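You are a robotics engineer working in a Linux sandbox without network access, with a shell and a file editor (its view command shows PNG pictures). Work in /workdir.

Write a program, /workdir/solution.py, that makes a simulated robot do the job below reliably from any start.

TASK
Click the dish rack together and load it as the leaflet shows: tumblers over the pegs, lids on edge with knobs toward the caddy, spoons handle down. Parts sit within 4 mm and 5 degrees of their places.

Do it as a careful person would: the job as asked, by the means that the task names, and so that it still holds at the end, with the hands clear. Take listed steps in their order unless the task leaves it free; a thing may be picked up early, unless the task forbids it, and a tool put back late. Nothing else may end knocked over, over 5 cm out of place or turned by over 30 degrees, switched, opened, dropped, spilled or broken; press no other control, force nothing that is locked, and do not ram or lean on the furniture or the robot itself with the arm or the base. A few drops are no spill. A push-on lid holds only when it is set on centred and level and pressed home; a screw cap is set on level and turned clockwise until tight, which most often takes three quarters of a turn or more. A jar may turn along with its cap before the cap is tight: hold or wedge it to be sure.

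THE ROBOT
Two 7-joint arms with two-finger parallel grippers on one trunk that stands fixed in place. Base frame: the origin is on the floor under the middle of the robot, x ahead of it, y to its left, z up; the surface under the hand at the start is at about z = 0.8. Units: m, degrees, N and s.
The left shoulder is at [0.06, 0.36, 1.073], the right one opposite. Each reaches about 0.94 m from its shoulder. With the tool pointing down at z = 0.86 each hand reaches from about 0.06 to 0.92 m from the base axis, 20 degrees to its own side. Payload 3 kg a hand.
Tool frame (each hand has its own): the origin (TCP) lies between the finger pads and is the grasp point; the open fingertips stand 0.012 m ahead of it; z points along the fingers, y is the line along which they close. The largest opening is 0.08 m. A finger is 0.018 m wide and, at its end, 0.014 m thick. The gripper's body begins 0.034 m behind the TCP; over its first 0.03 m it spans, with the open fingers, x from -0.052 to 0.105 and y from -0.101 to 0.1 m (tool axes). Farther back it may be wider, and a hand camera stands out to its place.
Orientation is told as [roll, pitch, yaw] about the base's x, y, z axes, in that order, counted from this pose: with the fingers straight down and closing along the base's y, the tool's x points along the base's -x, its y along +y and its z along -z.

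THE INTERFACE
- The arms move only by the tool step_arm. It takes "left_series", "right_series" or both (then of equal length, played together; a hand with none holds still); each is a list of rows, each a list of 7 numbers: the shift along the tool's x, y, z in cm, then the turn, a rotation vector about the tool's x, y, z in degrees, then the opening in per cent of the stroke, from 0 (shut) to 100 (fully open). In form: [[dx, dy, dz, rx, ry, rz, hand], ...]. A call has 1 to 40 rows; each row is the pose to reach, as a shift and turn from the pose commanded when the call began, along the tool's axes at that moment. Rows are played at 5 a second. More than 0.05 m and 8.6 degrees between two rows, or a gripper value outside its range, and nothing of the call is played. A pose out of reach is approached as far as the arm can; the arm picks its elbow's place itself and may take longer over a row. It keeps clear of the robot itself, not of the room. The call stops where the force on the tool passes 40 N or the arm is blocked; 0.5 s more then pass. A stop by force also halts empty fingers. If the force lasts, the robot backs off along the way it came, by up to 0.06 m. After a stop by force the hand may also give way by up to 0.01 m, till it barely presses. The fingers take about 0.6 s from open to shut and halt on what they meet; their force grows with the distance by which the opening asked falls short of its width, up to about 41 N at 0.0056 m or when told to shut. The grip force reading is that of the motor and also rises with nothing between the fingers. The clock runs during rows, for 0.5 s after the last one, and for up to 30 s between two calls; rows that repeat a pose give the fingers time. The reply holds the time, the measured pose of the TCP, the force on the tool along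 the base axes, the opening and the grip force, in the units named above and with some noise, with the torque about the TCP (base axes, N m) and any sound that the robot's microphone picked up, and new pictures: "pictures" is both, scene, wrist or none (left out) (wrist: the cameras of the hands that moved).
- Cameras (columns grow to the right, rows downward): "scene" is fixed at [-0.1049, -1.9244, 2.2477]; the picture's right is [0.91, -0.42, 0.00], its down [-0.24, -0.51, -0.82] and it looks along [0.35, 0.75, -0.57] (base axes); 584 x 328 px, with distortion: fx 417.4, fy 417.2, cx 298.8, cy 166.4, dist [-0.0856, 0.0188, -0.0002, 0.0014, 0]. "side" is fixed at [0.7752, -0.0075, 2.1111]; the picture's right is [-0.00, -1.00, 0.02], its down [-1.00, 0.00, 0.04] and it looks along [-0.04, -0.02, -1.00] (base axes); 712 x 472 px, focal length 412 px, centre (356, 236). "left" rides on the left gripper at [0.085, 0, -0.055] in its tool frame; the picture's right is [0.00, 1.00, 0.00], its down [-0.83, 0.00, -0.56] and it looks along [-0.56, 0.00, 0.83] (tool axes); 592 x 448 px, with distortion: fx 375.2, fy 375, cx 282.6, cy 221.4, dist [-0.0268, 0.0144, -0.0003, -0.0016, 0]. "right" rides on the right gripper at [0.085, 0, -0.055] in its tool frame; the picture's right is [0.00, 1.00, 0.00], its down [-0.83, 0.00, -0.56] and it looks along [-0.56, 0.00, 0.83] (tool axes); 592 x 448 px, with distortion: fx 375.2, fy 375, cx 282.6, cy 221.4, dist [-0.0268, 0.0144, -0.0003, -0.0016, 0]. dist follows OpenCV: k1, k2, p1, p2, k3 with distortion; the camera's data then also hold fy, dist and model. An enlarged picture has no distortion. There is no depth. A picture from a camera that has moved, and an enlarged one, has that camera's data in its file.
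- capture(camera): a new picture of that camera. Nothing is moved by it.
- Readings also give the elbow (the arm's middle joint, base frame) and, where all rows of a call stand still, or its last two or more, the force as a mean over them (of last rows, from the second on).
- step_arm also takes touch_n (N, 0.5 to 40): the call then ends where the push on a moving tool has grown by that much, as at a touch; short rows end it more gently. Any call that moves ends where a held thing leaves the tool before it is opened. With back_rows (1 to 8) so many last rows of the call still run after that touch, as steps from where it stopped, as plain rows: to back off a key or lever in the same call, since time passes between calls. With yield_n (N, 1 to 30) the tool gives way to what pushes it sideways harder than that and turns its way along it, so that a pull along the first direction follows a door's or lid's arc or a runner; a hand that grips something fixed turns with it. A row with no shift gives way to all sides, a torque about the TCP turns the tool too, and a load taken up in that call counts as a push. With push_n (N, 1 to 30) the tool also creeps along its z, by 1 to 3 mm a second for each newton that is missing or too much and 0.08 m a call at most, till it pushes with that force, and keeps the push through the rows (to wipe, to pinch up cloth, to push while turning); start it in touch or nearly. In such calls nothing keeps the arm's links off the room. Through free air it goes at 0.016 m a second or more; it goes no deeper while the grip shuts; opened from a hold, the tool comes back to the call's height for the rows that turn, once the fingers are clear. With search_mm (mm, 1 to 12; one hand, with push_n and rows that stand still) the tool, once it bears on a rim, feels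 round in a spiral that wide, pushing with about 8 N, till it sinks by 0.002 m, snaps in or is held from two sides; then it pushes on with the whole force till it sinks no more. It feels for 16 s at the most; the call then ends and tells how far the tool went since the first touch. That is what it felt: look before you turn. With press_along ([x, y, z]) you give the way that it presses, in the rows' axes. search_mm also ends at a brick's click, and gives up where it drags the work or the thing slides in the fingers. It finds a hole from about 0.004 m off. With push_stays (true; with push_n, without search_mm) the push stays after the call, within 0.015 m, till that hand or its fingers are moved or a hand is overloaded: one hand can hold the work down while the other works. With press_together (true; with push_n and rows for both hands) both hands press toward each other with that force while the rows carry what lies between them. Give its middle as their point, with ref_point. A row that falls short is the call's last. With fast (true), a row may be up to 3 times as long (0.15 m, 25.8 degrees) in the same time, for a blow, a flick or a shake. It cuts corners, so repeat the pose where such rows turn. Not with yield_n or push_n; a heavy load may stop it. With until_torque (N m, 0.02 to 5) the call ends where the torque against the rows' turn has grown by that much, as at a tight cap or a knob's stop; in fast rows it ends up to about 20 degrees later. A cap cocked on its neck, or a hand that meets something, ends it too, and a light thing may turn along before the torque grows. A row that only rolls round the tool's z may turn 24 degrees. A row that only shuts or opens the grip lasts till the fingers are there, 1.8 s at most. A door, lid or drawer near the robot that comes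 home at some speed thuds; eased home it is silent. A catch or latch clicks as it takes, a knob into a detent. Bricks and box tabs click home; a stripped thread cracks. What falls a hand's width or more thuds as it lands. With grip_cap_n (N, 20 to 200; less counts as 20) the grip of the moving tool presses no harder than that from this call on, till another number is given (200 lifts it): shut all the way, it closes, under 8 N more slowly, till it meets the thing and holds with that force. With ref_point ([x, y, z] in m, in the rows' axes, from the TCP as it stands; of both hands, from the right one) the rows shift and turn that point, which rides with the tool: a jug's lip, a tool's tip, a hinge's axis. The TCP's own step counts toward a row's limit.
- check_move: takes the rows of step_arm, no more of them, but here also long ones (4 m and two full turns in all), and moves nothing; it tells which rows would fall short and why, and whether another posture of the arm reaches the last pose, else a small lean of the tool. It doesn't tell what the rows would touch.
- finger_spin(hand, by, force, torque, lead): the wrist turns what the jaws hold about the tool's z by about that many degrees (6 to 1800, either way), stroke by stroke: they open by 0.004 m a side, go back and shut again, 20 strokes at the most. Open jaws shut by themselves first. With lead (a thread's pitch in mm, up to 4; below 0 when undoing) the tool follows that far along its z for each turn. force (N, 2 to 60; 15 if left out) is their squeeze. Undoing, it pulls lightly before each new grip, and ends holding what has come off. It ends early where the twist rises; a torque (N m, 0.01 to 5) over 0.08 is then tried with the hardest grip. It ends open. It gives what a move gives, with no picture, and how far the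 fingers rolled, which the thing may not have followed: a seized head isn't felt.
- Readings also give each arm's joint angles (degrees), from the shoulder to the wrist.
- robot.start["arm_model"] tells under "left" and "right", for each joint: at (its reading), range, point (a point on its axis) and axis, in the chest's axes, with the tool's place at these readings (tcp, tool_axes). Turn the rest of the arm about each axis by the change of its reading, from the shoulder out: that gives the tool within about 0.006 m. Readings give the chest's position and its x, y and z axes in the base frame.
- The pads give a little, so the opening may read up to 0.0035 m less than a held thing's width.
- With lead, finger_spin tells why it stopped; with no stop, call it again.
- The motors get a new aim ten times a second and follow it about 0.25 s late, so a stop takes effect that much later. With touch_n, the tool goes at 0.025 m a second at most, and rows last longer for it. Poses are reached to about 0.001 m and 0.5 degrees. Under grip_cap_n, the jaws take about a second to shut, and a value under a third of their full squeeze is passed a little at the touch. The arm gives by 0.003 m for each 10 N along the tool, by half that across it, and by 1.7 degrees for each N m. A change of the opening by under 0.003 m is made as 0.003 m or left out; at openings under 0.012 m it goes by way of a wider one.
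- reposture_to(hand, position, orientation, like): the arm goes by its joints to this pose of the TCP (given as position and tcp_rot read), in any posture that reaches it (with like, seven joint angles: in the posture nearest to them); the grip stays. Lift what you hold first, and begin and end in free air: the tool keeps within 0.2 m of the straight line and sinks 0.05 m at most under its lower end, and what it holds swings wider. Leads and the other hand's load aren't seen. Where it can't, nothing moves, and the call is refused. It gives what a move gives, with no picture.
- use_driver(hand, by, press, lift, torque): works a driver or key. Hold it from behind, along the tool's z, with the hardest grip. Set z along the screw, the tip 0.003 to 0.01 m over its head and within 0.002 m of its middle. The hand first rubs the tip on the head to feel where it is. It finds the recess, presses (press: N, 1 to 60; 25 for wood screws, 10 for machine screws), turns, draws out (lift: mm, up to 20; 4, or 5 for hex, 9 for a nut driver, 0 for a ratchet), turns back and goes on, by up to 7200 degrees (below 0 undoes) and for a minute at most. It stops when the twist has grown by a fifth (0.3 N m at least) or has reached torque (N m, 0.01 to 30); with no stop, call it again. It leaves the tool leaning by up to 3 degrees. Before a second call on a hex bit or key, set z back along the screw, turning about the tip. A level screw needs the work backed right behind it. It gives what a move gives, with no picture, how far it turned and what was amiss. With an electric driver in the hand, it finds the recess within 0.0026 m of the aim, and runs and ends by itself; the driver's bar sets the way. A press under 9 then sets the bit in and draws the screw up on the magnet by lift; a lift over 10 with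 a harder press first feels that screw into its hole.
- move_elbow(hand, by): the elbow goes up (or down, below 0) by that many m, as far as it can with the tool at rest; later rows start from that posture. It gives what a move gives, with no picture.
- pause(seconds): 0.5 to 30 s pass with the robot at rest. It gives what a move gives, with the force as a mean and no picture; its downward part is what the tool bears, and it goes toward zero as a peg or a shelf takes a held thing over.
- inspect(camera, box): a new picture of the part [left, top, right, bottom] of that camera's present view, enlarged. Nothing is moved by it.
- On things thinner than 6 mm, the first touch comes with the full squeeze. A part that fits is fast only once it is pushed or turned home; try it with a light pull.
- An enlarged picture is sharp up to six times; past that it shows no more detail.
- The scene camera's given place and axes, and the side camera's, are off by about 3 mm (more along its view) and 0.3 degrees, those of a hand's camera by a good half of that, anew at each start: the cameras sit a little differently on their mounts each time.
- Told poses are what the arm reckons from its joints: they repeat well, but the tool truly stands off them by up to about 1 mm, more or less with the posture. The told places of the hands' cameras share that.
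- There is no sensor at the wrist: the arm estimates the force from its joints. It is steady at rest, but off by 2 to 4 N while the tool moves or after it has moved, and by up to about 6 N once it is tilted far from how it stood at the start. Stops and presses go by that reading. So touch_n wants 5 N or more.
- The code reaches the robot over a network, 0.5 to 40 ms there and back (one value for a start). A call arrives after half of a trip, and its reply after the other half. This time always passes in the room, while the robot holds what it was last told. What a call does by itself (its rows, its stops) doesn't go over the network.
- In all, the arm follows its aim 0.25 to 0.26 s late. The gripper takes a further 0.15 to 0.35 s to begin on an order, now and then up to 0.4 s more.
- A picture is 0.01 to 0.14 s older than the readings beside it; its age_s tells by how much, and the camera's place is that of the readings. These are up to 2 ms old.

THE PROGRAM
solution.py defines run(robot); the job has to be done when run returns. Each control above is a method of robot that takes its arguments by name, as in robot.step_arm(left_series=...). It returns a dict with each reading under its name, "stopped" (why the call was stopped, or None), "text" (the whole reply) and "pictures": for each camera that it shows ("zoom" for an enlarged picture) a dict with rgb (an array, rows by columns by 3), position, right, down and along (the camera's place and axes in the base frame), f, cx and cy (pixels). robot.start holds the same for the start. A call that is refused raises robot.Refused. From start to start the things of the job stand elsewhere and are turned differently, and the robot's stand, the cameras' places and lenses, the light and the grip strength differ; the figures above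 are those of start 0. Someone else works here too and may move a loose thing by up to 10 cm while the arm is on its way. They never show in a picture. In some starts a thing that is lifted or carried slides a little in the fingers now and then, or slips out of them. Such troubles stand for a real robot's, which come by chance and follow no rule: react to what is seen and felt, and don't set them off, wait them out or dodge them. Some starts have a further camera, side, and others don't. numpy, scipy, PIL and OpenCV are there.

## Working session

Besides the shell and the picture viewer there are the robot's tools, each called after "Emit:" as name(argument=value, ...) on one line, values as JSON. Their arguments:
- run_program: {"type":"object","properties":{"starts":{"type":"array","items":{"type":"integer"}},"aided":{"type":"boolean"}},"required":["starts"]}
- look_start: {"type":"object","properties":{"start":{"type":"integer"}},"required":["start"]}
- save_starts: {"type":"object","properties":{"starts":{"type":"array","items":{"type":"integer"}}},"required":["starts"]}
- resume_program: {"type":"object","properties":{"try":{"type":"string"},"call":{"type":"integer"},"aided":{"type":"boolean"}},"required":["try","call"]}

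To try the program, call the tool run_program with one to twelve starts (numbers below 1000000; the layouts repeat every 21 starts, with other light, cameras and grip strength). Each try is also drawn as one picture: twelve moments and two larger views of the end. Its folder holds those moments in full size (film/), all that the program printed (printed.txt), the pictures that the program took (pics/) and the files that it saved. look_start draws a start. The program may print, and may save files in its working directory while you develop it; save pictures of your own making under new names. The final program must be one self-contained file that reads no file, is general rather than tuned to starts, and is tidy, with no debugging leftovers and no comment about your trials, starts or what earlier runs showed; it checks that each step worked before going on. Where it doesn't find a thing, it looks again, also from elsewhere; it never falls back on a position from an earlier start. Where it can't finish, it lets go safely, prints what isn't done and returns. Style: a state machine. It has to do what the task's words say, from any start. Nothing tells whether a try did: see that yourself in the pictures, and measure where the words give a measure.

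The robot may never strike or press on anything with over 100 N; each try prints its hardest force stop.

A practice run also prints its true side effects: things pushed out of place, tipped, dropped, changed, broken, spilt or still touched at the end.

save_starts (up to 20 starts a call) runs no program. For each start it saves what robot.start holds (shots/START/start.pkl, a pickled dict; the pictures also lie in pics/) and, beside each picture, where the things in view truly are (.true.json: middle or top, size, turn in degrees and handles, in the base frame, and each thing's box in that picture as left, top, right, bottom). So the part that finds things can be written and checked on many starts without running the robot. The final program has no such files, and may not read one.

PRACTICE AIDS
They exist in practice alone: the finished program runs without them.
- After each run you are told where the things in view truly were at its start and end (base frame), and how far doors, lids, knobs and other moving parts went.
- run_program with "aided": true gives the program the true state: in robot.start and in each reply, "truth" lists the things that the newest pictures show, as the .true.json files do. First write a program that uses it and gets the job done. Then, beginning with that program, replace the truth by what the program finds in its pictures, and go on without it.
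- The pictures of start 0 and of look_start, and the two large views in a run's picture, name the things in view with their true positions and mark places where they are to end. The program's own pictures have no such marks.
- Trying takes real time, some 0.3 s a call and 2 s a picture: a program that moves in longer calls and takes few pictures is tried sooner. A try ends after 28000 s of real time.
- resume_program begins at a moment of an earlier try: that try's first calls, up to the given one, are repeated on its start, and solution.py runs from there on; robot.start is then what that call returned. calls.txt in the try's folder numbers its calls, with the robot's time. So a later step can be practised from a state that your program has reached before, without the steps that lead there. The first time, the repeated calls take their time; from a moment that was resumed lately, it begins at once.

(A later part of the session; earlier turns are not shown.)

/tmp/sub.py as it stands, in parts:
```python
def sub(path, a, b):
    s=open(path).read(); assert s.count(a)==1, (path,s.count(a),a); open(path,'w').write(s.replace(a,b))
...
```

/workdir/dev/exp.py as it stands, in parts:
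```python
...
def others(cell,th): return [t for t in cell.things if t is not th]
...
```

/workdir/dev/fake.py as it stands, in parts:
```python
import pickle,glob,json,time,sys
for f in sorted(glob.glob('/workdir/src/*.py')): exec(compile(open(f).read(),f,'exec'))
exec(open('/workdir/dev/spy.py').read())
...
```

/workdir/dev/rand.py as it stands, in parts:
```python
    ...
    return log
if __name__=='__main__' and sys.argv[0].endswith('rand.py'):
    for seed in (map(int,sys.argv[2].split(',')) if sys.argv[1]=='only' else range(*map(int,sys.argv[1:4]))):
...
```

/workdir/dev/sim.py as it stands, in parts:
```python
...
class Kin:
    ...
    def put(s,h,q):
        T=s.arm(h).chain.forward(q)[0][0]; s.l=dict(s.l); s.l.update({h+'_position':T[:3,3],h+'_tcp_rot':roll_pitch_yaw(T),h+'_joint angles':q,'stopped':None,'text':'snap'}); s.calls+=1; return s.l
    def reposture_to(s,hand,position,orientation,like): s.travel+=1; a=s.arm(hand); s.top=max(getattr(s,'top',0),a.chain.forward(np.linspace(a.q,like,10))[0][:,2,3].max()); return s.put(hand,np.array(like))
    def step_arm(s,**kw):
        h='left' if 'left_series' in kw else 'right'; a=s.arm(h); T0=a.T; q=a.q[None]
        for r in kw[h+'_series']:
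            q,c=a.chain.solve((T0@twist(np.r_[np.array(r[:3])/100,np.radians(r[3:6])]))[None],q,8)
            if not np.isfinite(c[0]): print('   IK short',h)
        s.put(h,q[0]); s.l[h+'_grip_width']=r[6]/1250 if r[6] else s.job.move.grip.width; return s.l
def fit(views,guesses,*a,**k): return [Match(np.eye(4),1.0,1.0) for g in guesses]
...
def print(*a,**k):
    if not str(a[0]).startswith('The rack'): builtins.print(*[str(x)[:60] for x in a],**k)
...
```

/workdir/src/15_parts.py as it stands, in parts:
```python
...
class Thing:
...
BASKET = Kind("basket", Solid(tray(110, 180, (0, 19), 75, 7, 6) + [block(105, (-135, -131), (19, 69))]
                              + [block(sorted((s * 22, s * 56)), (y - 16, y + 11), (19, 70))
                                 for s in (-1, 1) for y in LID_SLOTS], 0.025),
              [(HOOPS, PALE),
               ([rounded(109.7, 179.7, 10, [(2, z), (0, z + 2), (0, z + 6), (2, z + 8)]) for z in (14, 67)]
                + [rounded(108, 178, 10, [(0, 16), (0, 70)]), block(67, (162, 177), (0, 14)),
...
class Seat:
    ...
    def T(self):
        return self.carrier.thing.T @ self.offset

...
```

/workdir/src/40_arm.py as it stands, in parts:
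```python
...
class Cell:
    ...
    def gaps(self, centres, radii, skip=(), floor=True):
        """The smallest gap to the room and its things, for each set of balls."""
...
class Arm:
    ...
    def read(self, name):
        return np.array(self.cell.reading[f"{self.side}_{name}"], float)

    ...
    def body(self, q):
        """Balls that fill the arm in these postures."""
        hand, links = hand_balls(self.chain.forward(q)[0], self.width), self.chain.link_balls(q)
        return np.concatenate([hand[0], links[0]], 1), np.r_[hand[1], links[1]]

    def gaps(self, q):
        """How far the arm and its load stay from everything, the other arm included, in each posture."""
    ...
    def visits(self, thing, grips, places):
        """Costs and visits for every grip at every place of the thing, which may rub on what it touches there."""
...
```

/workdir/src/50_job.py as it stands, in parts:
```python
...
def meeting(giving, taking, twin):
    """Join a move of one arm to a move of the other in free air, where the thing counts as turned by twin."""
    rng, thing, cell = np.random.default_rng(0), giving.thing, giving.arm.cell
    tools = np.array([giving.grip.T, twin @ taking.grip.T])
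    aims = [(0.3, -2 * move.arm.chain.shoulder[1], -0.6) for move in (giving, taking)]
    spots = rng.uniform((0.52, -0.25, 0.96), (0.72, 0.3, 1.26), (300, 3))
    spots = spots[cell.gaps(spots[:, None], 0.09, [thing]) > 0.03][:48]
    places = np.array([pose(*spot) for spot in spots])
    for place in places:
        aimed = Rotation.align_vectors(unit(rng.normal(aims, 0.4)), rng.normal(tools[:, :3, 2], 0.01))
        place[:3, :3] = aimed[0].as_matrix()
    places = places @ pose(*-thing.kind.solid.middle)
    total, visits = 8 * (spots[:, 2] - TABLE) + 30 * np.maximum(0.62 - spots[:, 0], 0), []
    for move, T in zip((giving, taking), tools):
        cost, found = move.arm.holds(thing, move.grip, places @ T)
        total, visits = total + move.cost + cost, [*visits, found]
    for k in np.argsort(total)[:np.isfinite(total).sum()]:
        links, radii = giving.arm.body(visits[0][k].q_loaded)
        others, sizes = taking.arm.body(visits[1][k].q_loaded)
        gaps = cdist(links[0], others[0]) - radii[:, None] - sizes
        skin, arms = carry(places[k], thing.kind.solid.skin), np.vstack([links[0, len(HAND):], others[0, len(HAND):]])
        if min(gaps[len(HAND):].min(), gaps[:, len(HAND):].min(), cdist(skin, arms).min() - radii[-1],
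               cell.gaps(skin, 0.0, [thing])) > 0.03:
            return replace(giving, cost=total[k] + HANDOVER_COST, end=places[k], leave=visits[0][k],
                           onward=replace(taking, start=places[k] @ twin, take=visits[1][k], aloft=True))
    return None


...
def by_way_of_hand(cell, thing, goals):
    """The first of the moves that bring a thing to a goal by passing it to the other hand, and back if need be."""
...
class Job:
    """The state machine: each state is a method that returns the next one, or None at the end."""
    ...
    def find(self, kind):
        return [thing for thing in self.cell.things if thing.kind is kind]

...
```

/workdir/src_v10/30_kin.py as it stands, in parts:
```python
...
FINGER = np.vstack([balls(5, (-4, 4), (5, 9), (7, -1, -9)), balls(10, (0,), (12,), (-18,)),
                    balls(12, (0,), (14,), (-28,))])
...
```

```bash
cd /workdir; cat src/00_head.py src/30_kin.py; cat dev/scene.py; ls runs/044_start7/rec | grep state
```

```text
"""Click the dish rack together and load it in the order of its leaflet.

A state machine (class Job) runs the steps. Things are found in the pictures of the two hand
cameras by matching outlines of known parts; grips and paths are chosen against a model of the arms
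and of what stands on the table. Units: m, degrees, N. Poses are 4 x 4 matrices in the base frame.
"""
import functools
import itertools
import math
from dataclasses import dataclass, replace

import cv2
import numpy as np
from numpy.linalg import inv, norm
from scipy.linalg import eigvalsh
from scipy.ndimage import map_coordinates
from scipy.sparse.csgraph import dijkstra
from scipy.spatial import ConvexHull
from scipy.spatial.distance import cdist
from scipy.spatial.transform import Rotation

TABLE, TABLE_FRONT, TABLE_LEFT, TABLE_RIGHT = 0.8, 0.42, 0.5, -0.74
LEFT_WALL, BACK_WALL = 0.64, 1.17
FINGERTIP = 0.012


class Trouble(Exception):
    """A step can't go on as planned."""


# ---------------------------------------------------------------- geometry

def pose(x=0.0, y=0.0, z=0.0, rx=0.0, ry=0.0, rz=0.0):
    """A shift and turns about the fixed x, y and z axes, in that order."""
    T = np.eye(4)
    T[:3, :3] = Rotation.from_euler("xyz", [rx, ry, rz], degrees=True).as_matrix()
    T[:3, 3] = x, y, z
    return T


def twist(step):
    """The pose of a six-vector, or of each of a stack: a shift and a rotation vector in radians."""
    T = np.tile(np.eye(4), (*step.shape[:-1], 1, 1))
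    T[..., :3, :3] = Rotation.from_rotvec(step[..., 3:]).as_matrix()
    T[..., :3, 3] = step[..., :3]
    return T


def untwist(T):
    return np.r_[T[:3, 3], Rotation.from_matrix(T[:3, :3]).as_rotvec()]


def carry(T, points):
    """Points moved by a pose, or by each of a stack of poses."""
    shift = T[:3, 3] if T.ndim == 2 else T[..., None, :3, 3]
    return np.asarray(points, float) @ T[..., :3, :3].swapaxes(-1, -2) + shift


def shifted(T, offset):
    out = T.copy()
    out[..., :3, 3] += offset
    return out


def raised(T, height):
    return shifted(T, (0.0, 0.0, height))


def apart(A, B):
    """Distance and angle between two poses."""
    step = untwist(inv(A) @ B)
    return float(norm(step[:3])), math.degrees(norm(step[3:]))


def unit(v):
    v = np.asarray(v, float)
    return v / (norm(v, axis=-1, keepdims=True) + 1e-12)


def angle(a, b):
    return math.degrees(math.acos(np.clip(unit(a) @ unit(b), -1.0, 1.0)))


def wrap(degrees, period=360.0):
    return (degrees + period / 2) % period - period / 2


def heading(T):
    return math.degrees(math.atan2(T[1, 0], T[0, 0]))


def roll_pitch_yaw(T):
    """A tool pose's orientation as the robot counts it."""
    R = T @ pose(ry=180)
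    yaw = heading(R)
    R = pose(rz=-yaw) @ R
    return [math.degrees(math.atan2(-R[1, 2], R[1, 1])), math.degrees(math.atan2(-R[2, 0], R[0, 0])), yaw]


def lean(T):
    return angle(T[:3, 2], (0, 0, 1))


def tool(point, azimuth=0.0, tilt=0.0, flipped=False):
    """The TCP at a point, fingers down but swung by tilt toward the azimuth; the camera trails unless flipped."""
    return pose(*point, ry=-tilt, rz=azimuth) @ pose(ry=180, rz=180 if flipped else 0)


# ---------------------------------------------------------------- arm model

def balls(radius, xs, ys, zs):
    return np.array([(x, y, z, radius) for x in xs for y in ys for z in zs], float) / 1000


FINGER = np.vstack([balls(5, (-4, 4), (5, 9), (7, -1, -9)), balls(10, (0,), (12,), (-18,)),
                    balls(12, (0,), (14,), (-28,))])
PALM = np.vstack([balls(21, (0,), range(-80, 81, 20), (-55, -84)), balls(8, (-12, 12), range(-92, 93, 23), (-42,)),
                  balls(13, (-40,), (-6, 6), (-55, -68)), balls(21, (93,), (0,), (-64,)),
                  balls(15, (70,), (0,), (-78,)), balls(15, (46,), (0,), (-88,)),
                  balls(46, (0,), (0,), (-130, -165, -210, -250)), balls(28, (0,), (62,), (-130,)),
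                  balls(28, (-15,), (-65,), (-125,))])
CAMERA = pose(0.085, 0, -0.055, ry=-34.2) @ pose(rz=90)
HAND = np.vstack([FINGER, FINGER * (1, -1, 1, 1), PALM])
SPREAD = np.outer(np.repeat([0.5, -0.5, 0], [len(FINGER), len(FINGER), len(PALM)]), (0, 1, 0))


def hand_balls(T, opening):
    """Centres and radii of balls that fill the gripper, its camera and the wrist."""
    return carry(T, HAND[:, :3] + SPREAD * np.asarray(opening)[..., None, None]), HAND[:, 3]


class Chain:
    """Kinematics of one arm, for many postures at once."""

    def __init__(self, model, chest):
        self.at = np.array(model["at"], float)
        self.low, self.high = np.array(model["range"], float).T
        self.points = carry(chest, model["point"])
        self.axes = unit(np.array(model["axis"]) @ chest[:3, :3].T)
        self.tcp = np.eye(4)
        self.tcp[:3, :3] = Rotation.from_matrix(np.array(model["tool_axes"]).T).as_matrix()
        self.tcp[:3, 3] = model["tcp"]
        self.tcp = chest @ self.tcp
        self.cross = np.array([np.cross(np.eye(3), axis) for axis in self.axes])
        self.shoulder = self.points[0]

    def forward(self, q):
        """Tool poses, and the point and axis of every joint."""
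        turn = np.radians(np.atleast_2d(q) - self.at)
        R, p = np.tile(np.eye(3), (len(turn), 1, 1)), np.zeros((len(turn), 3))
        points, axes = np.empty((len(turn), 7, 3)), np.empty((len(turn), 7, 3))
        for j, K in enumerate(self.cross):
            points[:, j], axes[:, j] = R @ self.points[j] + p, R @ self.axes[j]
            a = turn[:, j, None, None]
            R = R @ (np.eye(3) + np.sin(a) * K + (1 - np.cos(a)) * (K @ K))
            p = points[:, j] - R @ self.points[j]
        T = np.tile(np.eye(4), (len(turn), 1, 1))
        T[:, :3, :3], T[:, :3, 3] = R @ self.tcp[:3, :3], R @ self.tcp[:3, 3] + p
        return T, points, axes

    def link_balls(self, q):
        _, p, a = self.forward(q)
        forearm = a[:, 4] * ((p[:, 3] - p[:, 4]) * a[:, 4]).sum(1, keepdims=True)
        centres = [p[:, 1] + share * (p[:, 2] - p[:, 1]) for share in (0.3, 0.65, 1.0)]
        for side in (-0.055, 0.055):
            centres += [p[:, 3] + side * a[:, 3]] + [p[:, 4] + side * a[:, 5] + share * forearm for share in (0, 0.18)]
        centres += [p[:, 4] + share * forearm for share in (0, 0.36, 0.54, 0.72, 0.9)]
        return np.stack(centres, 1), np.full(len(centres), 0.072)

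    def linearise(self, targets, q):
        T, points, axes = self.forward(q)
        turn = Rotation.from_matrix(targets[:, :3, :3] @ T[:, :3, :3].swapaxes(1, 2)).as_rotvec()
        error = np.c_[targets[:, :3, 3] - T[:, :3, 3], 0.25 * turn]
        return error, np.concatenate([np.cross(axes, T[:, None, :3, 3] - points), 0.25 * axes], 2)

    def awkward(self, q):
        """The cost of nearing joint limits or a dropped elbow, and its slope."""
        over, under = np.exp((q - self.high) / 14), np.exp((self.low - q) / 14)
        weight = np.array([0, 0, 0.6, 0, 0.15, 0, 0]) / 90 ** 2
        return (3 * (over + under) + weight * q * q).sum(1), 3 * (over - under) / 14 + 2 * weight * q

    def solve(self, targets, q, steps=5, relax=0):
        """Postures for the tool poses, going on from q, and their costs (infinite where they fail)."""
        for step in range(steps + relax):
            error, J = self.linearise(targets, q)
            error *= 0.1 / np.maximum(norm(error, axis=1, keepdims=True), 0.1)
            drift = np.clip(-15 * self.awkward(q)[1], -0.15, 0.15) * (step < relax)
            error -= (drift[:, None] @ J)[:, 0]
            damping = (3e-3 if step < relax / 2 else 2e-5) * np.eye(6)
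            move = (J @ np.linalg.solve(J.swapaxes(1, 2) @ J + damping, error[..., None]))[..., 0] + drift
            q = np.clip(q + np.degrees(np.clip(move, -0.5, 0.5)), self.low + 4, self.high - 4)
        error, J = self.linearise(targets, q)
        agility = np.sqrt(np.abs(np.linalg.eigvalsh(J.swapaxes(1, 2) @ J)[:, 0]))
        cost = self.awkward(q)[0] + (0.03 / (agility + 1e-6)) ** 2
        return q, np.where((norm(error, axis=1) < 5e-4) & (agility > 0.02), cost, np.inf)

    def postures(self, targets):
        """Several solutions for each tool pose, as arrays over poses and seeds."""
        seeds = np.array([(0, 20, elbow, 100, -elbow, 70, roll) for elbow in (-35, 35) for roll in (-150, -45, 60)],
                         float)
        q = np.tile(seeds, (len(targets), 1, 1))
        wrist = targets[:, :3, 3] - 0.2 * targets[:, :3, 2] - self.shoulder
        q[..., 0] = self.axes[0, 2] * np.degrees(np.arctan2(wrist[:, 1:2], wrist[:, :1])) - 0.8 * seeds[:, 2]
        q, cost = self.solve(np.repeat(targets, len(seeds), 0), q.reshape(-1, 7), relax=24)
        return q.reshape(len(targets), -1, 7), cost.reshape(len(targets), -1)
# rebuild a job from the pictures of a run without records: job=scene(run, base xy yaw, filled seats, last n pictures)
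exec(open('/workdir/dev/frompics.py').read())
import resource
def peak(): return resource.getrusage(resource.RUSAGE_SELF).ru_maxrss//1024
def first_things(run,arms):
    path=f'/tmp/first_{run}.pkl'
    if not os.path.exists(path):
        sc=Scan(picviews(run,arms,[n for n in runpics(run) if int(n.split('_')[0])>0][:12])); sc.find_furnishings()
        for kind in SEARCH_ORDER: sc.find(kind,sum(s.kind is kind for s in leaflet()))
        p=[t.T for t in sc.known if t.kind is PANEL]
        sc.known.append(Thing(HOLDER, pose(*sum(p)[:2, 3] / 2, TABLE, rz=heading(p[0]))))
        pickle.dump([(t.kind.name,t.T) for t in sc.known],open(path,'wb'))
    return [Thing(KINDS[k],T) for k,T in pickle.load(open(path,'rb'))]
def scene(run,base,filled,names,spot):
    arms=calibrated(run); first=first_things(run,arms)
    start=pickle.load(open('shots/%d/start.pkl'%(int(run.split('start')[1])%21),'rb'))
    job=Job(types.SimpleNamespace(start=start,Refused=KeyError)); seats=job.seats
    seats[0].thing=Thing(BASE,pose(base[0],base[1],TABLE,rz=base[2]))
    for s in seats[1:filled]: s.thing=Thing(s.kind,s.T)
    job.cell.things=job.rack+[t for t in first if t.kind in (MAT,STAND,HOLDER)]
    views=picviews(run,arms,names); job.tour=lambda: views; job.surveys=1; job.in_doubt=True; job.last_seen=np.array(spot)
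    print('before',peak(),'MB'); t=time.time(); job.survey(); print('survey %.0fs'%(time.time()-t),peak(),'MB')
    print(*[f'{x.kind.name}{R1(x.middle)}{heading(x.T):.0f}{" z"+R1(x.T[:3,2],1) if x.fallen else ""};' for x in job.cell.things if x not in job.rack],*['MISSING '+k.name for k in SEARCH_ORDER if job.missing(k)])
    return job,views
state0030.pkl
state0049.pkl
state0082.pkl
state0130.pkl
state0163.pkl
state0200.pkl
state0228.pkl
state0265.pkl
state0293.pkl
state0327.pkl
state0355.pkl
state0392.pkl
state0420.pkl
state0457.pkl
state0484.pkl
state0518.pkl
state0546.pkl
```

```bash
cd /workdir; cat src/10_shapes.py src/15_parts.py
```

```text
# ---------------------------------------------------------------- shapes: unions of convex pieces

def block(x, y, z, bevel=0.0):
    """Corners of a box from its ranges in mm; a single number stands for the range from minus to plus it."""
    spans = np.array([(-s, s) if np.isscalar(s) else s for s in (x, y, z)], float)
    cuts = [np.eye(3)[k] == 0 for k in range(3)] if bevel else [np.zeros(3)]
    return np.vstack([list(itertools.product(*(spans + np.outer(cut, (bevel, -bevel))))) for cut in cuts]) / 1000


def lathe(profile, x=0.0, y=0.0, sides=32):
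    """A convex turned piece from (radius, height) pairs in mm."""
    a = np.arange(sides) * 2 * math.pi / sides
    return np.vstack([np.c_[x + r * np.cos(a), y + r * np.sin(a), np.full(sides, z)] for r, z in profile]) / 1000


def hollow(profile, wall, sides=12):
    """A turned cup, open at the first of its (radius, height) pairs, as its bottom and the staves of its wall."""
    rings = lathe([(r - inset, z) for r, z in profile[:2] for inset in (0, wall)], sides=sides).reshape(4, sides, 3)
    return [lathe(profile[1:], sides=sides)] + [rings[:, [k - 1, k]].reshape(-1, 3) for k in range(sides)]


def slabs(profile, half):
    """An upright plate from (half width, height) pairs in mm, as a stack of convex slabs."""
    return [np.array([(s * w, t * half, z) for w, z in pair for s in (-1, 1) for t in (-1, 1)]) / 1000
            for pair in zip(profile, profile[1:]) if pair[1][1] > pair[0][1]]


def wire(path, radius):
    """A round wire along a path in mm, as a chain of rods."""
    path = np.array(path, float)
    a = np.arange(12)[:, None] * math.pi / 6
    along = unit(np.gradient(path, axis=0))
    u = unit(np.cross(along, (0, 1, 0)))
    rings = [p + radius * (np.cos(a) * s + np.sin(a) * np.cross(t, s)) for p, t, s in zip(path, along, u)]
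    return [np.vstack(pair) / 1000 for pair in zip(rings, rings[1:])]


class Solid:
    """A body to keep clear of."""

    def __init__(self, pieces, grain=0.012):
        self.hulls, self.grain = [ConvexHull(piece) for piece in pieces], grain
        planes = [np.unique(hull.equations.round(4), axis=0) for hull in self.hulls]
        self.starts = np.cumsum([0] + [len(p) for p in planes[:-1]])
        self.planes = np.vstack(planes).T.astype(np.float32)
        self.corners = np.vstack(pieces)
        self.low, self.high = self.corners.min(0), self.corners.max(0)
        self.middle = (self.low + self.high) / 2

    def skin(self):
        """Points all over the surface, about a grain apart."""
        shares = np.array([(a, b, 24 - a - b) for a in range(25) for b in range(25 - a)]) / 24
        skin = np.vstack([(shares @ hull.points[hull.simplices]).reshape(-1, 3) for hull in self.hulls])
        skin = skin[np.argsort(-norm(skin - self.middle, axis=1))]
        return skin[np.unique(np.floor(skin / self.grain), axis=0, return_index=True)[1]]

    def distance(self, points, within):
        """A lower bound of the points' distances, tight where it is less than within."""
        out = np.maximum(self.low - points, points - self.high).max(-1)
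        near = out < within
        batches = np.array_split(points[near].astype(np.float32), 1 + near.sum() * self.planes.size // 4_000_000)
        sides = (batch @ self.planes[:3] + self.planes[3] for batch in batches)
        out[near] = np.concatenate([np.maximum.reduceat(some, self.starts, axis=1).min(1) for some in sides])
        return out

    def hides(self, eye, points):
        """Which points lie behind the body, seen from the eye."""
        here = eye.astype(np.float32) @ self.planes[:3] + self.planes[3]
        rise = points.astype(np.float32) @ self.planes[:3] + self.planes[3] - here + 1e-9
        crossing = -here / rise
        enter = np.maximum.reduceat(np.where(rise < 0, crossing, 0), self.starts, axis=1)
        leave = np.minimum.reduceat(np.where(rise > 0, crossing, 1), self.starts, axis=1)
        return (np.maximum(enter, 0) < np.minimum(leave, 0.995)).any(1)


# ---------------------------------------------------------------- the parts

@dataclass(frozen=True)
class Stuff:
    """A material: its ranges of the three tones, and the mix of red, green and blue that falls across its edge."""
    ranges: tuple
    edge: tuple = None

    def likeness(self, tones):
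        low, high = np.array(self.ranges, np.float32).T
        return np.clip(0.5 + np.minimum(tones - low, high - tones) / (0.35, 0.14, 0.14), 0, 1).min(-1)


PALE = Stuff(((-0.2, 9), (0.18, 0.75), (-9, 0.3)), (0, 0, 1))
BLACK = Stuff(((-9, -0.65), (0.1, 0.8), (-9, 0.3)), (-0.33, -0.33, -0.33))
STEEL = Stuff(((-0.55, 9), (0.15, 0.75), (-9, 0.3)))
RED = Stuff(((-9, 9), (-9, 0), (0.55, 9)), (1, -1, 0))
BLUE = Stuff(((-9, 9), (0.75, 9), (-9, 0)), (-1, 0, 1))
MIRROR = Stuff(())


@dataclass
class Grip:
    """A tool pose in the thing's frame, the width it closes on, the opening to come with, and a handicap.

    An edge that lies too low to be taken squarely is taken by one of the grip's scoops: the jaws shut on it aslant,
    and as the hand goes on by the scoop's heave, the thing swings up about its far side into the square grip.
    """
    T: np.ndarray
    width: float
    opening: float
    cost: float = 0.0
    scoops: list = ()
    heave: tuple = (0.0, 0.0, 0.0)


@dataclass(eq=False)
class Rest:
    """A way to lie on the table: the pose over a point of it and the turns to look for.

    A fall may have marks and a proof of its own; if it has no turns, it is looked for in any pose.
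    """
    T: np.ndarray
    yaws: tuple = ()
    marks: list = ()
    proof: float = 0.65


@dataclass(eq=False)
class Kind:
    """A type of thing.

    Marks are its visible pieces by stuff, and the screen is what of itself may hide them. It is first looked for in
    its rests and, once dropped, as it looks in its falls. Its grips bring it to its seat; spare grips only serve to
    pass it to the other hand. Unless steady, it stands only in a holder. Turned about its z by any of twins it is the
    same. Proof is the share of its contour that the pictures must bear out. It sinks into its seat by depth; the empty
    hand waits hover away from it. If it has a core, only that tells two of them apart, as the rest may nest.
    """
    name: str
    solid: Solid
    marks: list = ()
    rests: list = ()
    grips: list = ()
    twins: tuple = (0, 180)
    proof: float = 0.5
    depth: float = 0.0
    hover: float = 0.1
    screen: Solid = None
    falls: list = (Rest(pose()),)
    spares: list = ()
    steady: bool = True
    core: Solid = None

    @property
    def lift(self):
        return max(self.depth + 0.035, 0.05)

    def distinct(self, poses):
        """The poses but those in which it lies much as in an earlier one."""
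        kept, corners = [], self.solid.skin[::5]
        for T in poses:
            if not kept or norm(carry(self.alike(kept), corners) - carry(T, corners), axis=2).max(1).min() > 0.02:
                kept.append(T)
        return kept

    def alike(self, places):
        """The poses, for each of these, in which it fills the same room."""
        return (np.array(places)[:, None] @ np.array([pose(rz=turn) for turn in self.twins])).reshape(-1, 4, 4)


@dataclass(eq=False)
class Thing:
    kind: Kind
    T: np.ndarray

    @property
    def middle(self):
        return carry(self.T, self.kind.solid.middle)

    @property
    def foot(self):
        return np.r_[self.middle[:2], carry(self.T, self.kind.solid.corners)[:, 2].min()]

    @property
    def fallen(self):
        """Whether it lies otherwise than in one of its rests on the table."""
        upright = any(angle(self.T[2, :3], rest.T[2, :3]) < 8 for rest in self.kind.rests)
        return not upright or self.foot[2] > TABLE + 0.011

    @property
    def screens(self):
        return [Thing(Kind("screen", self.kind.screen), self.T)] if self.kind.screen else []

    def hides(self, eye, points):
        T = inv(self.T)
        return self.kind.solid.hides(carry(T, eye), carry(T, points))

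    def touches(self, other, within):
        return other.kind.solid.distance(carry(inv(other.T) @ self.T, self.kind.solid.skin), within).min() < within

    def doubles(self, other):
        """Whether it would stand inside the other, or fill much the same room as another of its kind."""
        solid, T = other.kind.solid, inv(other.T) @ self.T
        if other.kind is not self.kind:
            return solid.distance(carry(T, [self.kind.solid.middle]), 0.01)[0] < -0.004
        solid = self.kind.core or solid
        boxed = np.abs(carry(T, solid.skin) - solid.middle) < (solid.high - solid.low) / 2 + 0.004
        return boxed.all(1).mean() > 0.2


def pinches(point, azimuth, tilts, width, opening, cost=0.0, rise=0.0):
    """Grips at a point in mm that close across the azimuth and lean along it, with the camera on either side."""
    return [Grip(raised(tool(np.array(point) / 1000, azimuth, tilt, flipped), rise * abs(math.sin(math.radians(tilt)))),
                 width / 1000, opening / 1000, cost + (tilt / 50) ** 2) for tilt in tilts for flipped in (False, True)]


def edge_grips(pieces, edges, across, thickness, bite, cost=2.0):
    """Grips over a thin edge, for pairs of a point on it and the way in; the fingers reach past it by bite (mm)."""
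    grips, width = [], thickness / 1000
    for (point, inward), side in itertools.product(edges, (-1, 1)):
        T = pose(*np.divide(point, 1000))
        T[:3, 2], T[:3, 0] = unit(inward), unit(np.cross(across, inward)) * side
        T[:3, 1] = np.cross(T[:3, 2], T[:3, 0])
        square, corners = T @ pose(z=bite / 1000 - FINGERTIP), carry(inv(T), np.vstack(pieces))
        grips.append(Grip(square, width, width + 0.016, cost, []))
        for skew in (-65, -55, -42, -25, 25, 42, 55, 65):
            low, turn = np.sign(skew) * side, pose(rx=-skew * side)
            gape = bite / 1000 * math.tan(math.radians(abs(skew))) + width / math.cos(math.radians(skew))
            catch = T @ pose(y=low * width / 2) @ turn @ pose(0, -low * gape / 2, bite / 1000 - FINGERTIP)
            pivot = T @ pose(*corners[np.argmax(low * corners @ turn[1, :3])])
            heave = (pivot @ turn @ inv(pivot) @ square - catch)[:3, 3]
            if gape < 0.071:
                grips[-1].scoops.append(Grip(catch, gape, gape + 0.009, cost + (skew / 30) ** 2, (), heave))
    return grips


def tray(x, y, floor, top, side, end):
    """A floor and four walls, of which side and end are the thicknesses."""
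    walls = ([(sorted((s * x, s * (x - side))), y) for s in (-1, 1)]
             + [(x, sorted((s * y, s * (y - end)))) for s in (-1, 1)])
    return [block(x, y, floor)] + [block(*wall, (floor[0], top), min(side, end) / 4) for wall in walls]


def rounded(x, y, radius, profile):
    """A box with rounded corners from (inset, height) pairs in mm."""
    return np.vstack([lathe([(radius - inset, z) for inset, z in profile], sx * (x - radius), sy * (y - radius), 16)
                      for sx in (-1, 1) for sy in (-1, 1)])


def lid(name, radius):
    def shape(sides):
        dome = [(radius - 2, 0), (radius, 2), (radius, 3.8), (0.85 * radius, 6), (0.7 * radius, 8),
                (0.4 * radius, 11.6), (10, 13.5)]
        return [lathe(profile, sides=sides) for profile in (dome, [(10.7, 13.5), (8.6, 17.4)], [(8.6, 17.4), (8.6, 22)],
                                                            [(8.6, 21), (13.1, 24.7), (13.1, 36.2), (10, 38)])]

    grips = [Grip(tool((-0.004, 0, 0.029), 0, tilt), 0.026, 0.046, ((tilt - 34) / 10) ** 2)
             for tilt in (26, 30, 33, 35)]
    return Kind(name, Solid(shape(16)), [(shape(48), STEEL), (shape(32)[1:], BLACK)], [Rest(pose(), (0,))], grips,
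                ROUND, proof=0.65, depth=0.036, screen=Solid([lathe([(radius - 4, 1), (radius - 4, 2.5)])]),
                falls=[Rest(pose(), (), [(shape(48), STEEL), (shape(32)[1:], Stuff((), BLACK.edge))])],
                spares=edge_grips(shape(16), [((radius, 0, 2.5), (-1, 0, 0.06))], (0.06, 0, 1), 5, 14))


ROUND = tuple(range(0, 360, 15))
HALF_TURN, FULL_TURN = tuple(range(0, 180, 3)), tuple(range(0, 360, 4))
PEGS = [(x, y) for x in (48, -48) for y in (100, 0, -100)]
PEG = [(19.2, 14), (12.3, 53.6), (8.3, 58.8)]
PANEL_EDGE = [(80, -18), (80, 0), (100, 0), (100, 12), (96, 18), (88, 31), (85, 39), (84, 46), (84, 64), (85, 71),
              (88, 79), (96, 92), (100, 98), (100, 110), (60, 110), (60, 121), (57, 124)]
PANEL_HOLDS = [((x, 0, z), (dx, 0, dz)) for x, z, dx, dz in (
    (45, 124, 0, -1), (45, 124, -1, -2), (45, 124, 1, -2), (0, -18, 0, 1), (60, -18, 0, 1),
    (60, -18, -1, 2), (60, -18, 1, 2), (84, 55, -1, 0), (85, 60, -2, -1), (85, 50, -2, 1), (96, 108, -1, -1),
    (98, 102, -2, -1), (88, 110, -1, -3), (96, 2, -1, 1), (98, 8, -2, 1))]
CADDY_HOLDS = [((x, 0, z), (dx, 0, dz)) for x, z, dx, dz in (
    (0, 0, 0, 1), (60, 0, 0, 1), (60, 85, 0, -1), (102.5, 42, -1, 0), (96, 78, -1, -1), (96, 7, -1, 1))]
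LID_SLOTS = (146, 76, 6, -64)
HOOP = [(24, 19), (27.5, 60.5), (29.5, 64.4), (33.3, 67.1), (43.5, 67.1), (47.4, 64.2), (48.9, 60.6), (54.1, 19)]
HOOPS = [rod for y in LID_SLOTS for side in (-1, 1) for foot, flare in ((8.2, 0), (-6, -7.5))
         for rod in wire([(side * x, y + foot + flare * (z - 19) / 48, z) for x, z in HOOP], 2.4)]
CUP, CUP_FOOT = [(28.8, 0), (22, 78), (20, 80)], [(22.2, 76.5), (22.1, 77.7), (19.5, 80)]
CRATE = block(102.5, 18.5, (0, 85))
BOWL = carry(pose(0, 0.002, 0.1355, rx=90), lathe([(22.5, -0.5), (22.5, 1), (12, 5)]) * (15.5 / 22.5, 1, 1))
WEDGE = np.array([(x, y, z) for x, z in ((-8, 0), (117, 310), (217, 0)) for y in (-500, 8)]) / 1000
SWINGS = (-30, -15, 0, 15, 30)

BASE = Kind("base", Solid(tray(110, 180, (0, 14), 30, 5, 21) + [lathe(PEG, x, y, 8) for x, y in PEGS], 0.025),
            [([lathe(PEG, x, y, 16) for x, y in PEGS], PALE),
             ([rounded(110, 180, 12, [(2, 7.5), (0, 9.5), (0, 28.3), (2, 30.3)])], BLACK)],
            [Rest(pose(), HALF_TURN)],
            [grip for y, tilts, cost in ((0, SWINGS, 0), (0, (-42, 42), 3), (35, (30, 42), 5), (-35, (-30, -42), 5))
             for grip in pinches((107.5, -y, 28), 90, tilts, 5, 24, cost, rise=0.009)], proof=0.65)
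PANEL = Kind("panel", Solid(slabs(PANEL_EDGE, 5), 0.02), [(slabs(PANEL_EDGE, 4.5), PALE)],
             [Rest(pose(z=0.024), HALF_TURN)], pinches((0, 0, 114), 0, SWINGS, 10, 34)
             + edge_grips(slabs(PANEL_EDGE, 5), [((0, 0, 124), (0, 0, -1))], (0, 1, 0), 10, 16),
             depth=0.018, falls=[Rest(pose(0, 0.053, 0.005, rx=90))],
             spares=[grip for bite, cost in ((16, 2), (10, 8))
                     for grip in edge_grips(slabs(PANEL_EDGE, 5), PANEL_HOLDS, (0, 1, 0), 10, bite, cost)],
             steady=False)
HOLDER = Kind("panel holder", Solid([block(90, 55, (0, 21))]))
BASKET = Kind("basket", Solid(tray(110, 180, (0, 19), 75, 7, 6) + [block(105, (-135, -131), (19, 69))]
                              + [block(sorted((s * 22, s * 56)), (y - 16, y + 11), (19, 70))
                                 for s in (-1, 1) for y in LID_SLOTS], 0.025),
              [(HOOPS, PALE),
               ([rounded(109.7, 179.7, 10, [(2, z), (0, z + 2), (0, z + 6), (2, z + 8)]) for z in (14, 67)]
                + [rounded(108, 178, 10, [(0, 16), (0, 70)]), block(67, (162, 177), (0, 14)),
                   block(67, (-177, -162), (0, 14))], BLACK)],
              [Rest(pose(), HALF_TURN), Rest(pose(rz=180), HALF_TURN)],
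              [grip for x in (-107, 107) for y in (0, -35, 35)
               for grip in pinches((x, y, 60), 90, SWINGS, 5, 30, cost=abs(y) / 10, rise=0.008)], (0,),
              proof=0.72, depth=0.016, screen=Solid(tray(103, 173, (0, 1), 72, 1, 1)[1:]))
TUMBLER = Kind("tumbler", Solid(hollow(CUP, 2.5)), [([lathe(CUP)], MIRROR), ([lathe(CUP_FOOT)], STEEL)],
               [Rest(pose(), (0,))],
               pinches((0, 0, 67), 0, (0, 12, 24, 36), 46, 74) + pinches((0, 0, 64), 0, (50, 64), 47, 74, cost=2),
               ROUND, depth=0.045, screen=Solid([lathe([(27, 1), (20.5, 76)], sides=12)]),
               falls=[Rest(pose(-0.04, 0, 0.0287, ry=95), (), [([lathe(CUP)], STEEL), ([lathe(CUP_FOOT)], MIRROR)],
                           proof=0.42),
                      Rest(pose(z=0.014), (0,), proof=0.55)],
               spares=[replace(grip, cost=2) for z, tilts in ((28, (65, 90, 115)), (14, (140, 160, 180)))
                       for grip in pinches((0, 0, z), 0, tilts, 57.6 - 0.175 * z, 74)]
               + edge_grips([lathe(CUP)], [((27.5, 0, 0), (-0.087, 0, 1))], (1, 0, 0.087), 2.5, 16, cost=10))
LARGE_LID, SMALL_LID = lid("large lid", 75), lid("small lid", 60)
CADDY = Kind("caddy", Solid([block(102.5, sorted((s * 13, s * 18.5)), (0, 85)) for s in (-1, 1)]
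                            + [block((max(x - 7, -102.5), min(x + 7, 102.5)), 13, (0, 85))
                               for x in range(-100, 101, 40)], 0.015),
             [([CRATE], PALE)], [Rest(pose(), HALF_TURN)],
             pinches((20, 0, 82), 90, (-12, 0, 12), 14, 22) + pinches((60, 0, 82), 90, (-12, 0, 12), 14, 22, cost=0.3)
             + pinches((0, 0, 74), 0, SWINGS, 37, 62) + pinches((-60, 0, 76), 0, (30, 45), 37, 56, cost=3),
             proof=0.8, depth=0.056, screen=Solid([block(102, 18, (0.5, 84.5))]),
             falls=[Rest(pose(0, 0.042, 0.0185, rx=90), (), [
                 ([CRATE], PALE), ([block((x - 13, x + 13), 13, (83.9, 84.1)) for x in range(-80, 81, 40)], MIRROR)])],
             spares=edge_grips([CRATE], [((x, 15.75, 85), (0, 0, -1)) for x in range(-80, 81, 40)], (0, 1, 0), 5.5, 13)
             + edge_grips([CRATE], CADDY_HOLDS, (0, 1, 0), 37, 18))
SPOON = Kind("spoon", Solid([block(6.5, 5, (0, 92)), block(3, 2, (92, 113)), block(15.5, 4, (113, 158), 3)], 0.01),
             [([block(6.4, 4.7, (0, 92), 1.9)], RED), ([BOWL], STEEL)], [Rest(pose(0, 0.079, 0.005, rx=90), FULL_TURN)],
             [Grip(pose(0, y, z, rx=90 - tilt) @ pose(rz=turn), 0.012, 0.03, (0.088 - z) * 20) for turn in (-90, 90)
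              for y, z, tilt in ((0.009, 0.088, 0), (0.009, 0.05, 0), (0.012, 0.05, 30), (0.012, 0.025, 30),
                                 (0.012, 0.07, -30))],
             (0,), depth=0.08, hover=0.055, falls=[Rest(pose(0, 0.079, 0.005, rx=90), proof=0.55)],
             core=Solid([block(5, 3, (0, 92))], 0.004))
MAT = Kind("mat", Solid([block(260, 190, (0, 4))], 0.05))
STAND = Kind("leaflet on its stand", Solid([WEDGE], 0.05), [([WEDGE], STEEL)])
UNSEEN = Kind("unseen things", Solid([block((380, 1200), (-900, 640), (0, 160)),
                                      block((950, 1200), (-900, -100), (0, 320))], 0.3))


@dataclass(eq=False)
class Seat:
    """A place in the leaflet: a pose on the thing in another seat.

    Counted from it, entries are the poses that the hand may aim for and leans those that a thing may settle in.
    Play is how far off it may end; a panel is in once it has clicked.
    """
    name: str
    kind: Kind
    carrier: "Seat" = None
    offset: np.ndarray = None
    entries: list = ()
    play: tuple = (0.0035, 4.0)
    leans: tuple = (pose(),)
    thing: Thing = None
    attempts: int = 0
    clicked: bool = False

    @property
    def T(self):
        return self.carrier.thing.T @ self.offset

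    def miss(self, thing):
        """How far the thing's middle is from its place, and by how much it is turned."""
        turn = angle(thing.T[:3, 2], self.T[:3, 2]) if self.kind.twins is ROUND else apart(thing.T, self.T)[1]
        return norm(thing.middle - carry(self.T, self.kind.solid.middle)), turn

    def handicap(self, T):
        """A thing that may go in under any turn is best set as the leaflet draws it."""
        return apart(T, self.T)[1] / 8 if len(self.entries) > 1 else 0.0

    def takes(self, thing):
        return self.clicked if self.kind is PANEL else (np.array(self.miss(thing)) < self.play).all()


def lid_seat(number, basket):
    """A lid stands on two rails. It is set down with its foot well forward, so that it settles nearly upright."""
    kind, height = (LARGE_LID, 0.0985) if number < 3 else (SMALL_LID, 0.0813)
    foot = height - 0.031
    entry = pose(0, -foot - 0.001, 0.0013, rx=-1.5) @ pose(y=foot)
    leans = [pose(0, -foot, ahead, rx=turn) @ pose(y=foot) for ahead, turn in ((0, 3), (-0.005, 10), (0.001, -7))]
    leans += [pose(side, 0.006) @ leans[0] for side in (-0.038, 0.038)]
    return Seat(f"lid {number}", kind, basket, pose(0, LID_SLOTS[number - 1] / 1000, height, rx=90), [entry],
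                (0.014, 14.0), leans)


def spoon_seat(number, caddy):
    leans = [pose(rx=rx, ry=ry)
             for rx, ry in ((0, 0), (6, 0), (-6, 0), (0, 5), (0, -5), (7, 6), (7, -6), (-7, 6), (-7, -6))]
    entries = [pose(z=z, rz=turn) for z, turn in ((0.006, 0), (0.006, -10), (0.006, -20), (0.018, -21), (0.018, -34))]
    return Seat(f"spoon {number}", SPOON, caddy, pose(0.12 - 0.04 * number, 0, 0.005, rz=180), entries, (0.018, 45.0),
                leans)


def leaflet():
    """The seats in the order in which they are filled. The caddy's bay is at the basket's -y end."""
    home = [pose(z=-0.003)]
    base = Seat("base", BASE)
    basket = Seat("basket", BASKET, base, pose(z=0.142), home)
    caddy = Seat("caddy", CADDY, basket, pose(0, -0.155, 0.019), home)
    return [base,
            *(Seat(f"end panel {n}", PANEL, base, pose(0, y, 0.032), home) for n, y in enumerate((0.168, -0.168), 1)),
            *(Seat(f"tumbler {n}", TUMBLER, base, pose(x / 1000, y / 1000, 0.014), home)
              for n, (x, y) in enumerate(PEGS, 1)),
            basket, *(lid_seat(n, basket) for n in range(1, 5)),
            caddy, *(spoon_seat(n, caddy) for n in range(1, 6))]
```

```bash
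cd /workdir; pkill -f rand.py; cat /tmp/full1.txt | cut -c1-60 | tail -3; sed -n 1,30p dev/frompics.py | cut -c1-220; cat mk.sh; cat dev/sub.py
```

```text
207 110s bask 0.93,0.36,66 cad 0.66,0.41,54 | base:r/1@0.77,
208 81s bask 0.88,0.41,172 cad 0.60,0.49,28 | base:r/5@0.78,
209 87s bask 0.87,0.38,-139 cad 0.52,0.43,3 | base:r/3@0.76,
# views from the pictures of a run without records
exec(open('/workdir/dev/tcrop.py').read().split("if __name__")[0])
import json, types
def picviews(run, arms, names):
    out=[]
    for n in names:
        p=json.load(open(f'runs/{run}/pics/{n}.json')); p['rgb']=cv2.imread(f'runs/{run}/pics/{n}.png')[...,::-1]
        cam=np.eye(4); cam[:3,:3]=np.column_stack([p[k] for k in ('right','down','along')]); cam[:3,3]=p['position']
        c,r=hand_balls(cam@inv(CAMERA),0.08); k=2*len(FINGER)
        out.append(View(p,arms[n.split('_')[1]],(c[:k],r[:k])))
    return out
class FakeArm:
    def __init__(s,side): s.side=side; s.mount=np.eye(4); s.table_tone=np.zeros(3,np.float32)
def runpics(run): return sorted((os.path.basename(p)[:-4] for p in glob.glob(f'runs/{run}/pics/*.png') if 'scene' not in p and 'side' not in p),key=lambda n:int(n.split('_')[0]))
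def calibrated(run):
    arms={s:FakeArm(s) for s in ('left','right')}
    first=[n for n in runpics(run) if int(n.split('_')[0])>0][:12]
    v=picviews(run,arms,first); balance(v,list(arms.values())); calibrate(v,list(arms.values())); return arms
#!/bin/bash
cat src/*.py "$@" > solution.py
def sub(path, a, b):
    s=open(path).read(); assert s.count(a)==1, (path,s.count(a),a); open(path,'w').write(s.replace(a,b))
def between(path, a, b, new):
    s=open(path).read(); i=s.index(a); j=s.index(b,i); open(path,'w').write(s[:i]+new+s[j:])
H,S,P,V,K,A,J=['/workdir/src/'+x for x in ('00_head.py','10_shapes.py','15_parts.py','20_vision.py','30_kin.py','40_arm.py','50_job.py')]
```

```bash
cd /workdir; cat > dev/t400.py <<'EOF'
import glob, pickle, types, sys, time
exec(''.join(open(p).read() for p in sorted(glob.glob('/workdir/src/*.py'))))
KINDS={k.name:k for k in list(globals().values()) if isinstance(k,Kind)}
def load(path):
    d=pickle.load(open(path,'rb'))
    job=Job(types.SimpleNamespace(start=d['start'],Refused=KeyError)); c=job.cell
    c.things=[Thing(KINDS[k],T) for k,T in d['things']]
    for x,k in zip(job.seats,d['seats']): x.thing=None if k is None else c.things[k]
    return job
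if __name__=='__main__':
    job=load('runs/044_start7/rec/state0130.pkl'); c=job.cell
    seat=job.seats[9]; th=job.find(BASKET)[0]
    t=time.time(); m=by_way_of_hand(c,th,[seat.T@e for e in seat.entries]); print(time.time()-t)
    if m:
        print(m.cost,m.end[:3,3], m.grip.T[:3,3], m.onward.grip.T[:3,3])
        g,o=m.arm,m.onward.arm
        c.reading=dict(c.reading); c.reading[g.side+'_joint angles']=m.leave.q_loaded; c.reading[g.side+'_grip_width']=0.005
        th.T=m.end
        for q in (m.onward.take.q_empty,m.onward.take.q_loaded):
            ce,r=o.body(q)
            print('gap',o.gaps(q), 'things',c.gaps(ce,r), 'other', (cdist(ce[0],g.body(g.q)[0][0])-r[:,None]-g.body(g.q)[1]).min())
EOF
OMP_NUM_THREADS=1 python dev/t400.py
```

```text
5.901397466659546
15.88282254831299 [0.73687304 0.25748022 1.1567449 ] [-0.107  0.     0.064] [0.107      0.         0.06207055]
gap [-0.00881351] things [0.04] other 0.01118649471152243
gap [-0.00295] things [-0.00295] other 0.015593458335058673
```

```bash
cd /workdir; python - <<'EOF'
exec(open('/workdir/dev/sub.py').read())
sub(J,'''        others, sizes = taking.arm.body(visits[1][k].q_loaded)
        gaps = cdist(links[0], others[0]) - radii[:, None] - sizes
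''','''        others, sizes = taking.arm.body([visits[1][k].q_loaded, visits[1][k].q_empty])
        gaps, at_hover = (cdist(links[0], centres) - radii[:, None] - sizes for centres in others)
''')
sub(J,'''               cell.gaps(skin, 0.0, [thing])) > 0.03:''','''               cell.gaps(skin, 0.0, [thing])) > 0.03 and at_hover[2 * len(FINGER):].min() > 0.025:''')
sub(J,'''    rng, thing, cell = np.random.default_rng(0), giving.thing, giving.arm.cell
    tools =''','''    thing, cell = giving.thing, giving.arm.cell
    rng, tools = np.random.default_rng(len(cell.snags)), ''')
EOF
grep -n "rng, tools" -A2 src/50_job.py
```

```text
123:    rng, tools = np.random.default_rng(len(cell.snags)),  np.array([giving.grip.T, twin @ taking.grip.T])
124-    aims = [(0.3, -2 * move.arm.chain.shoulder[1], -0.6) for move in (giving, taking)]
125-    spots = rng.uniform((0.52, -0.25, 0.96), (0.72, 0.3, 1.26), (300, 3))
```

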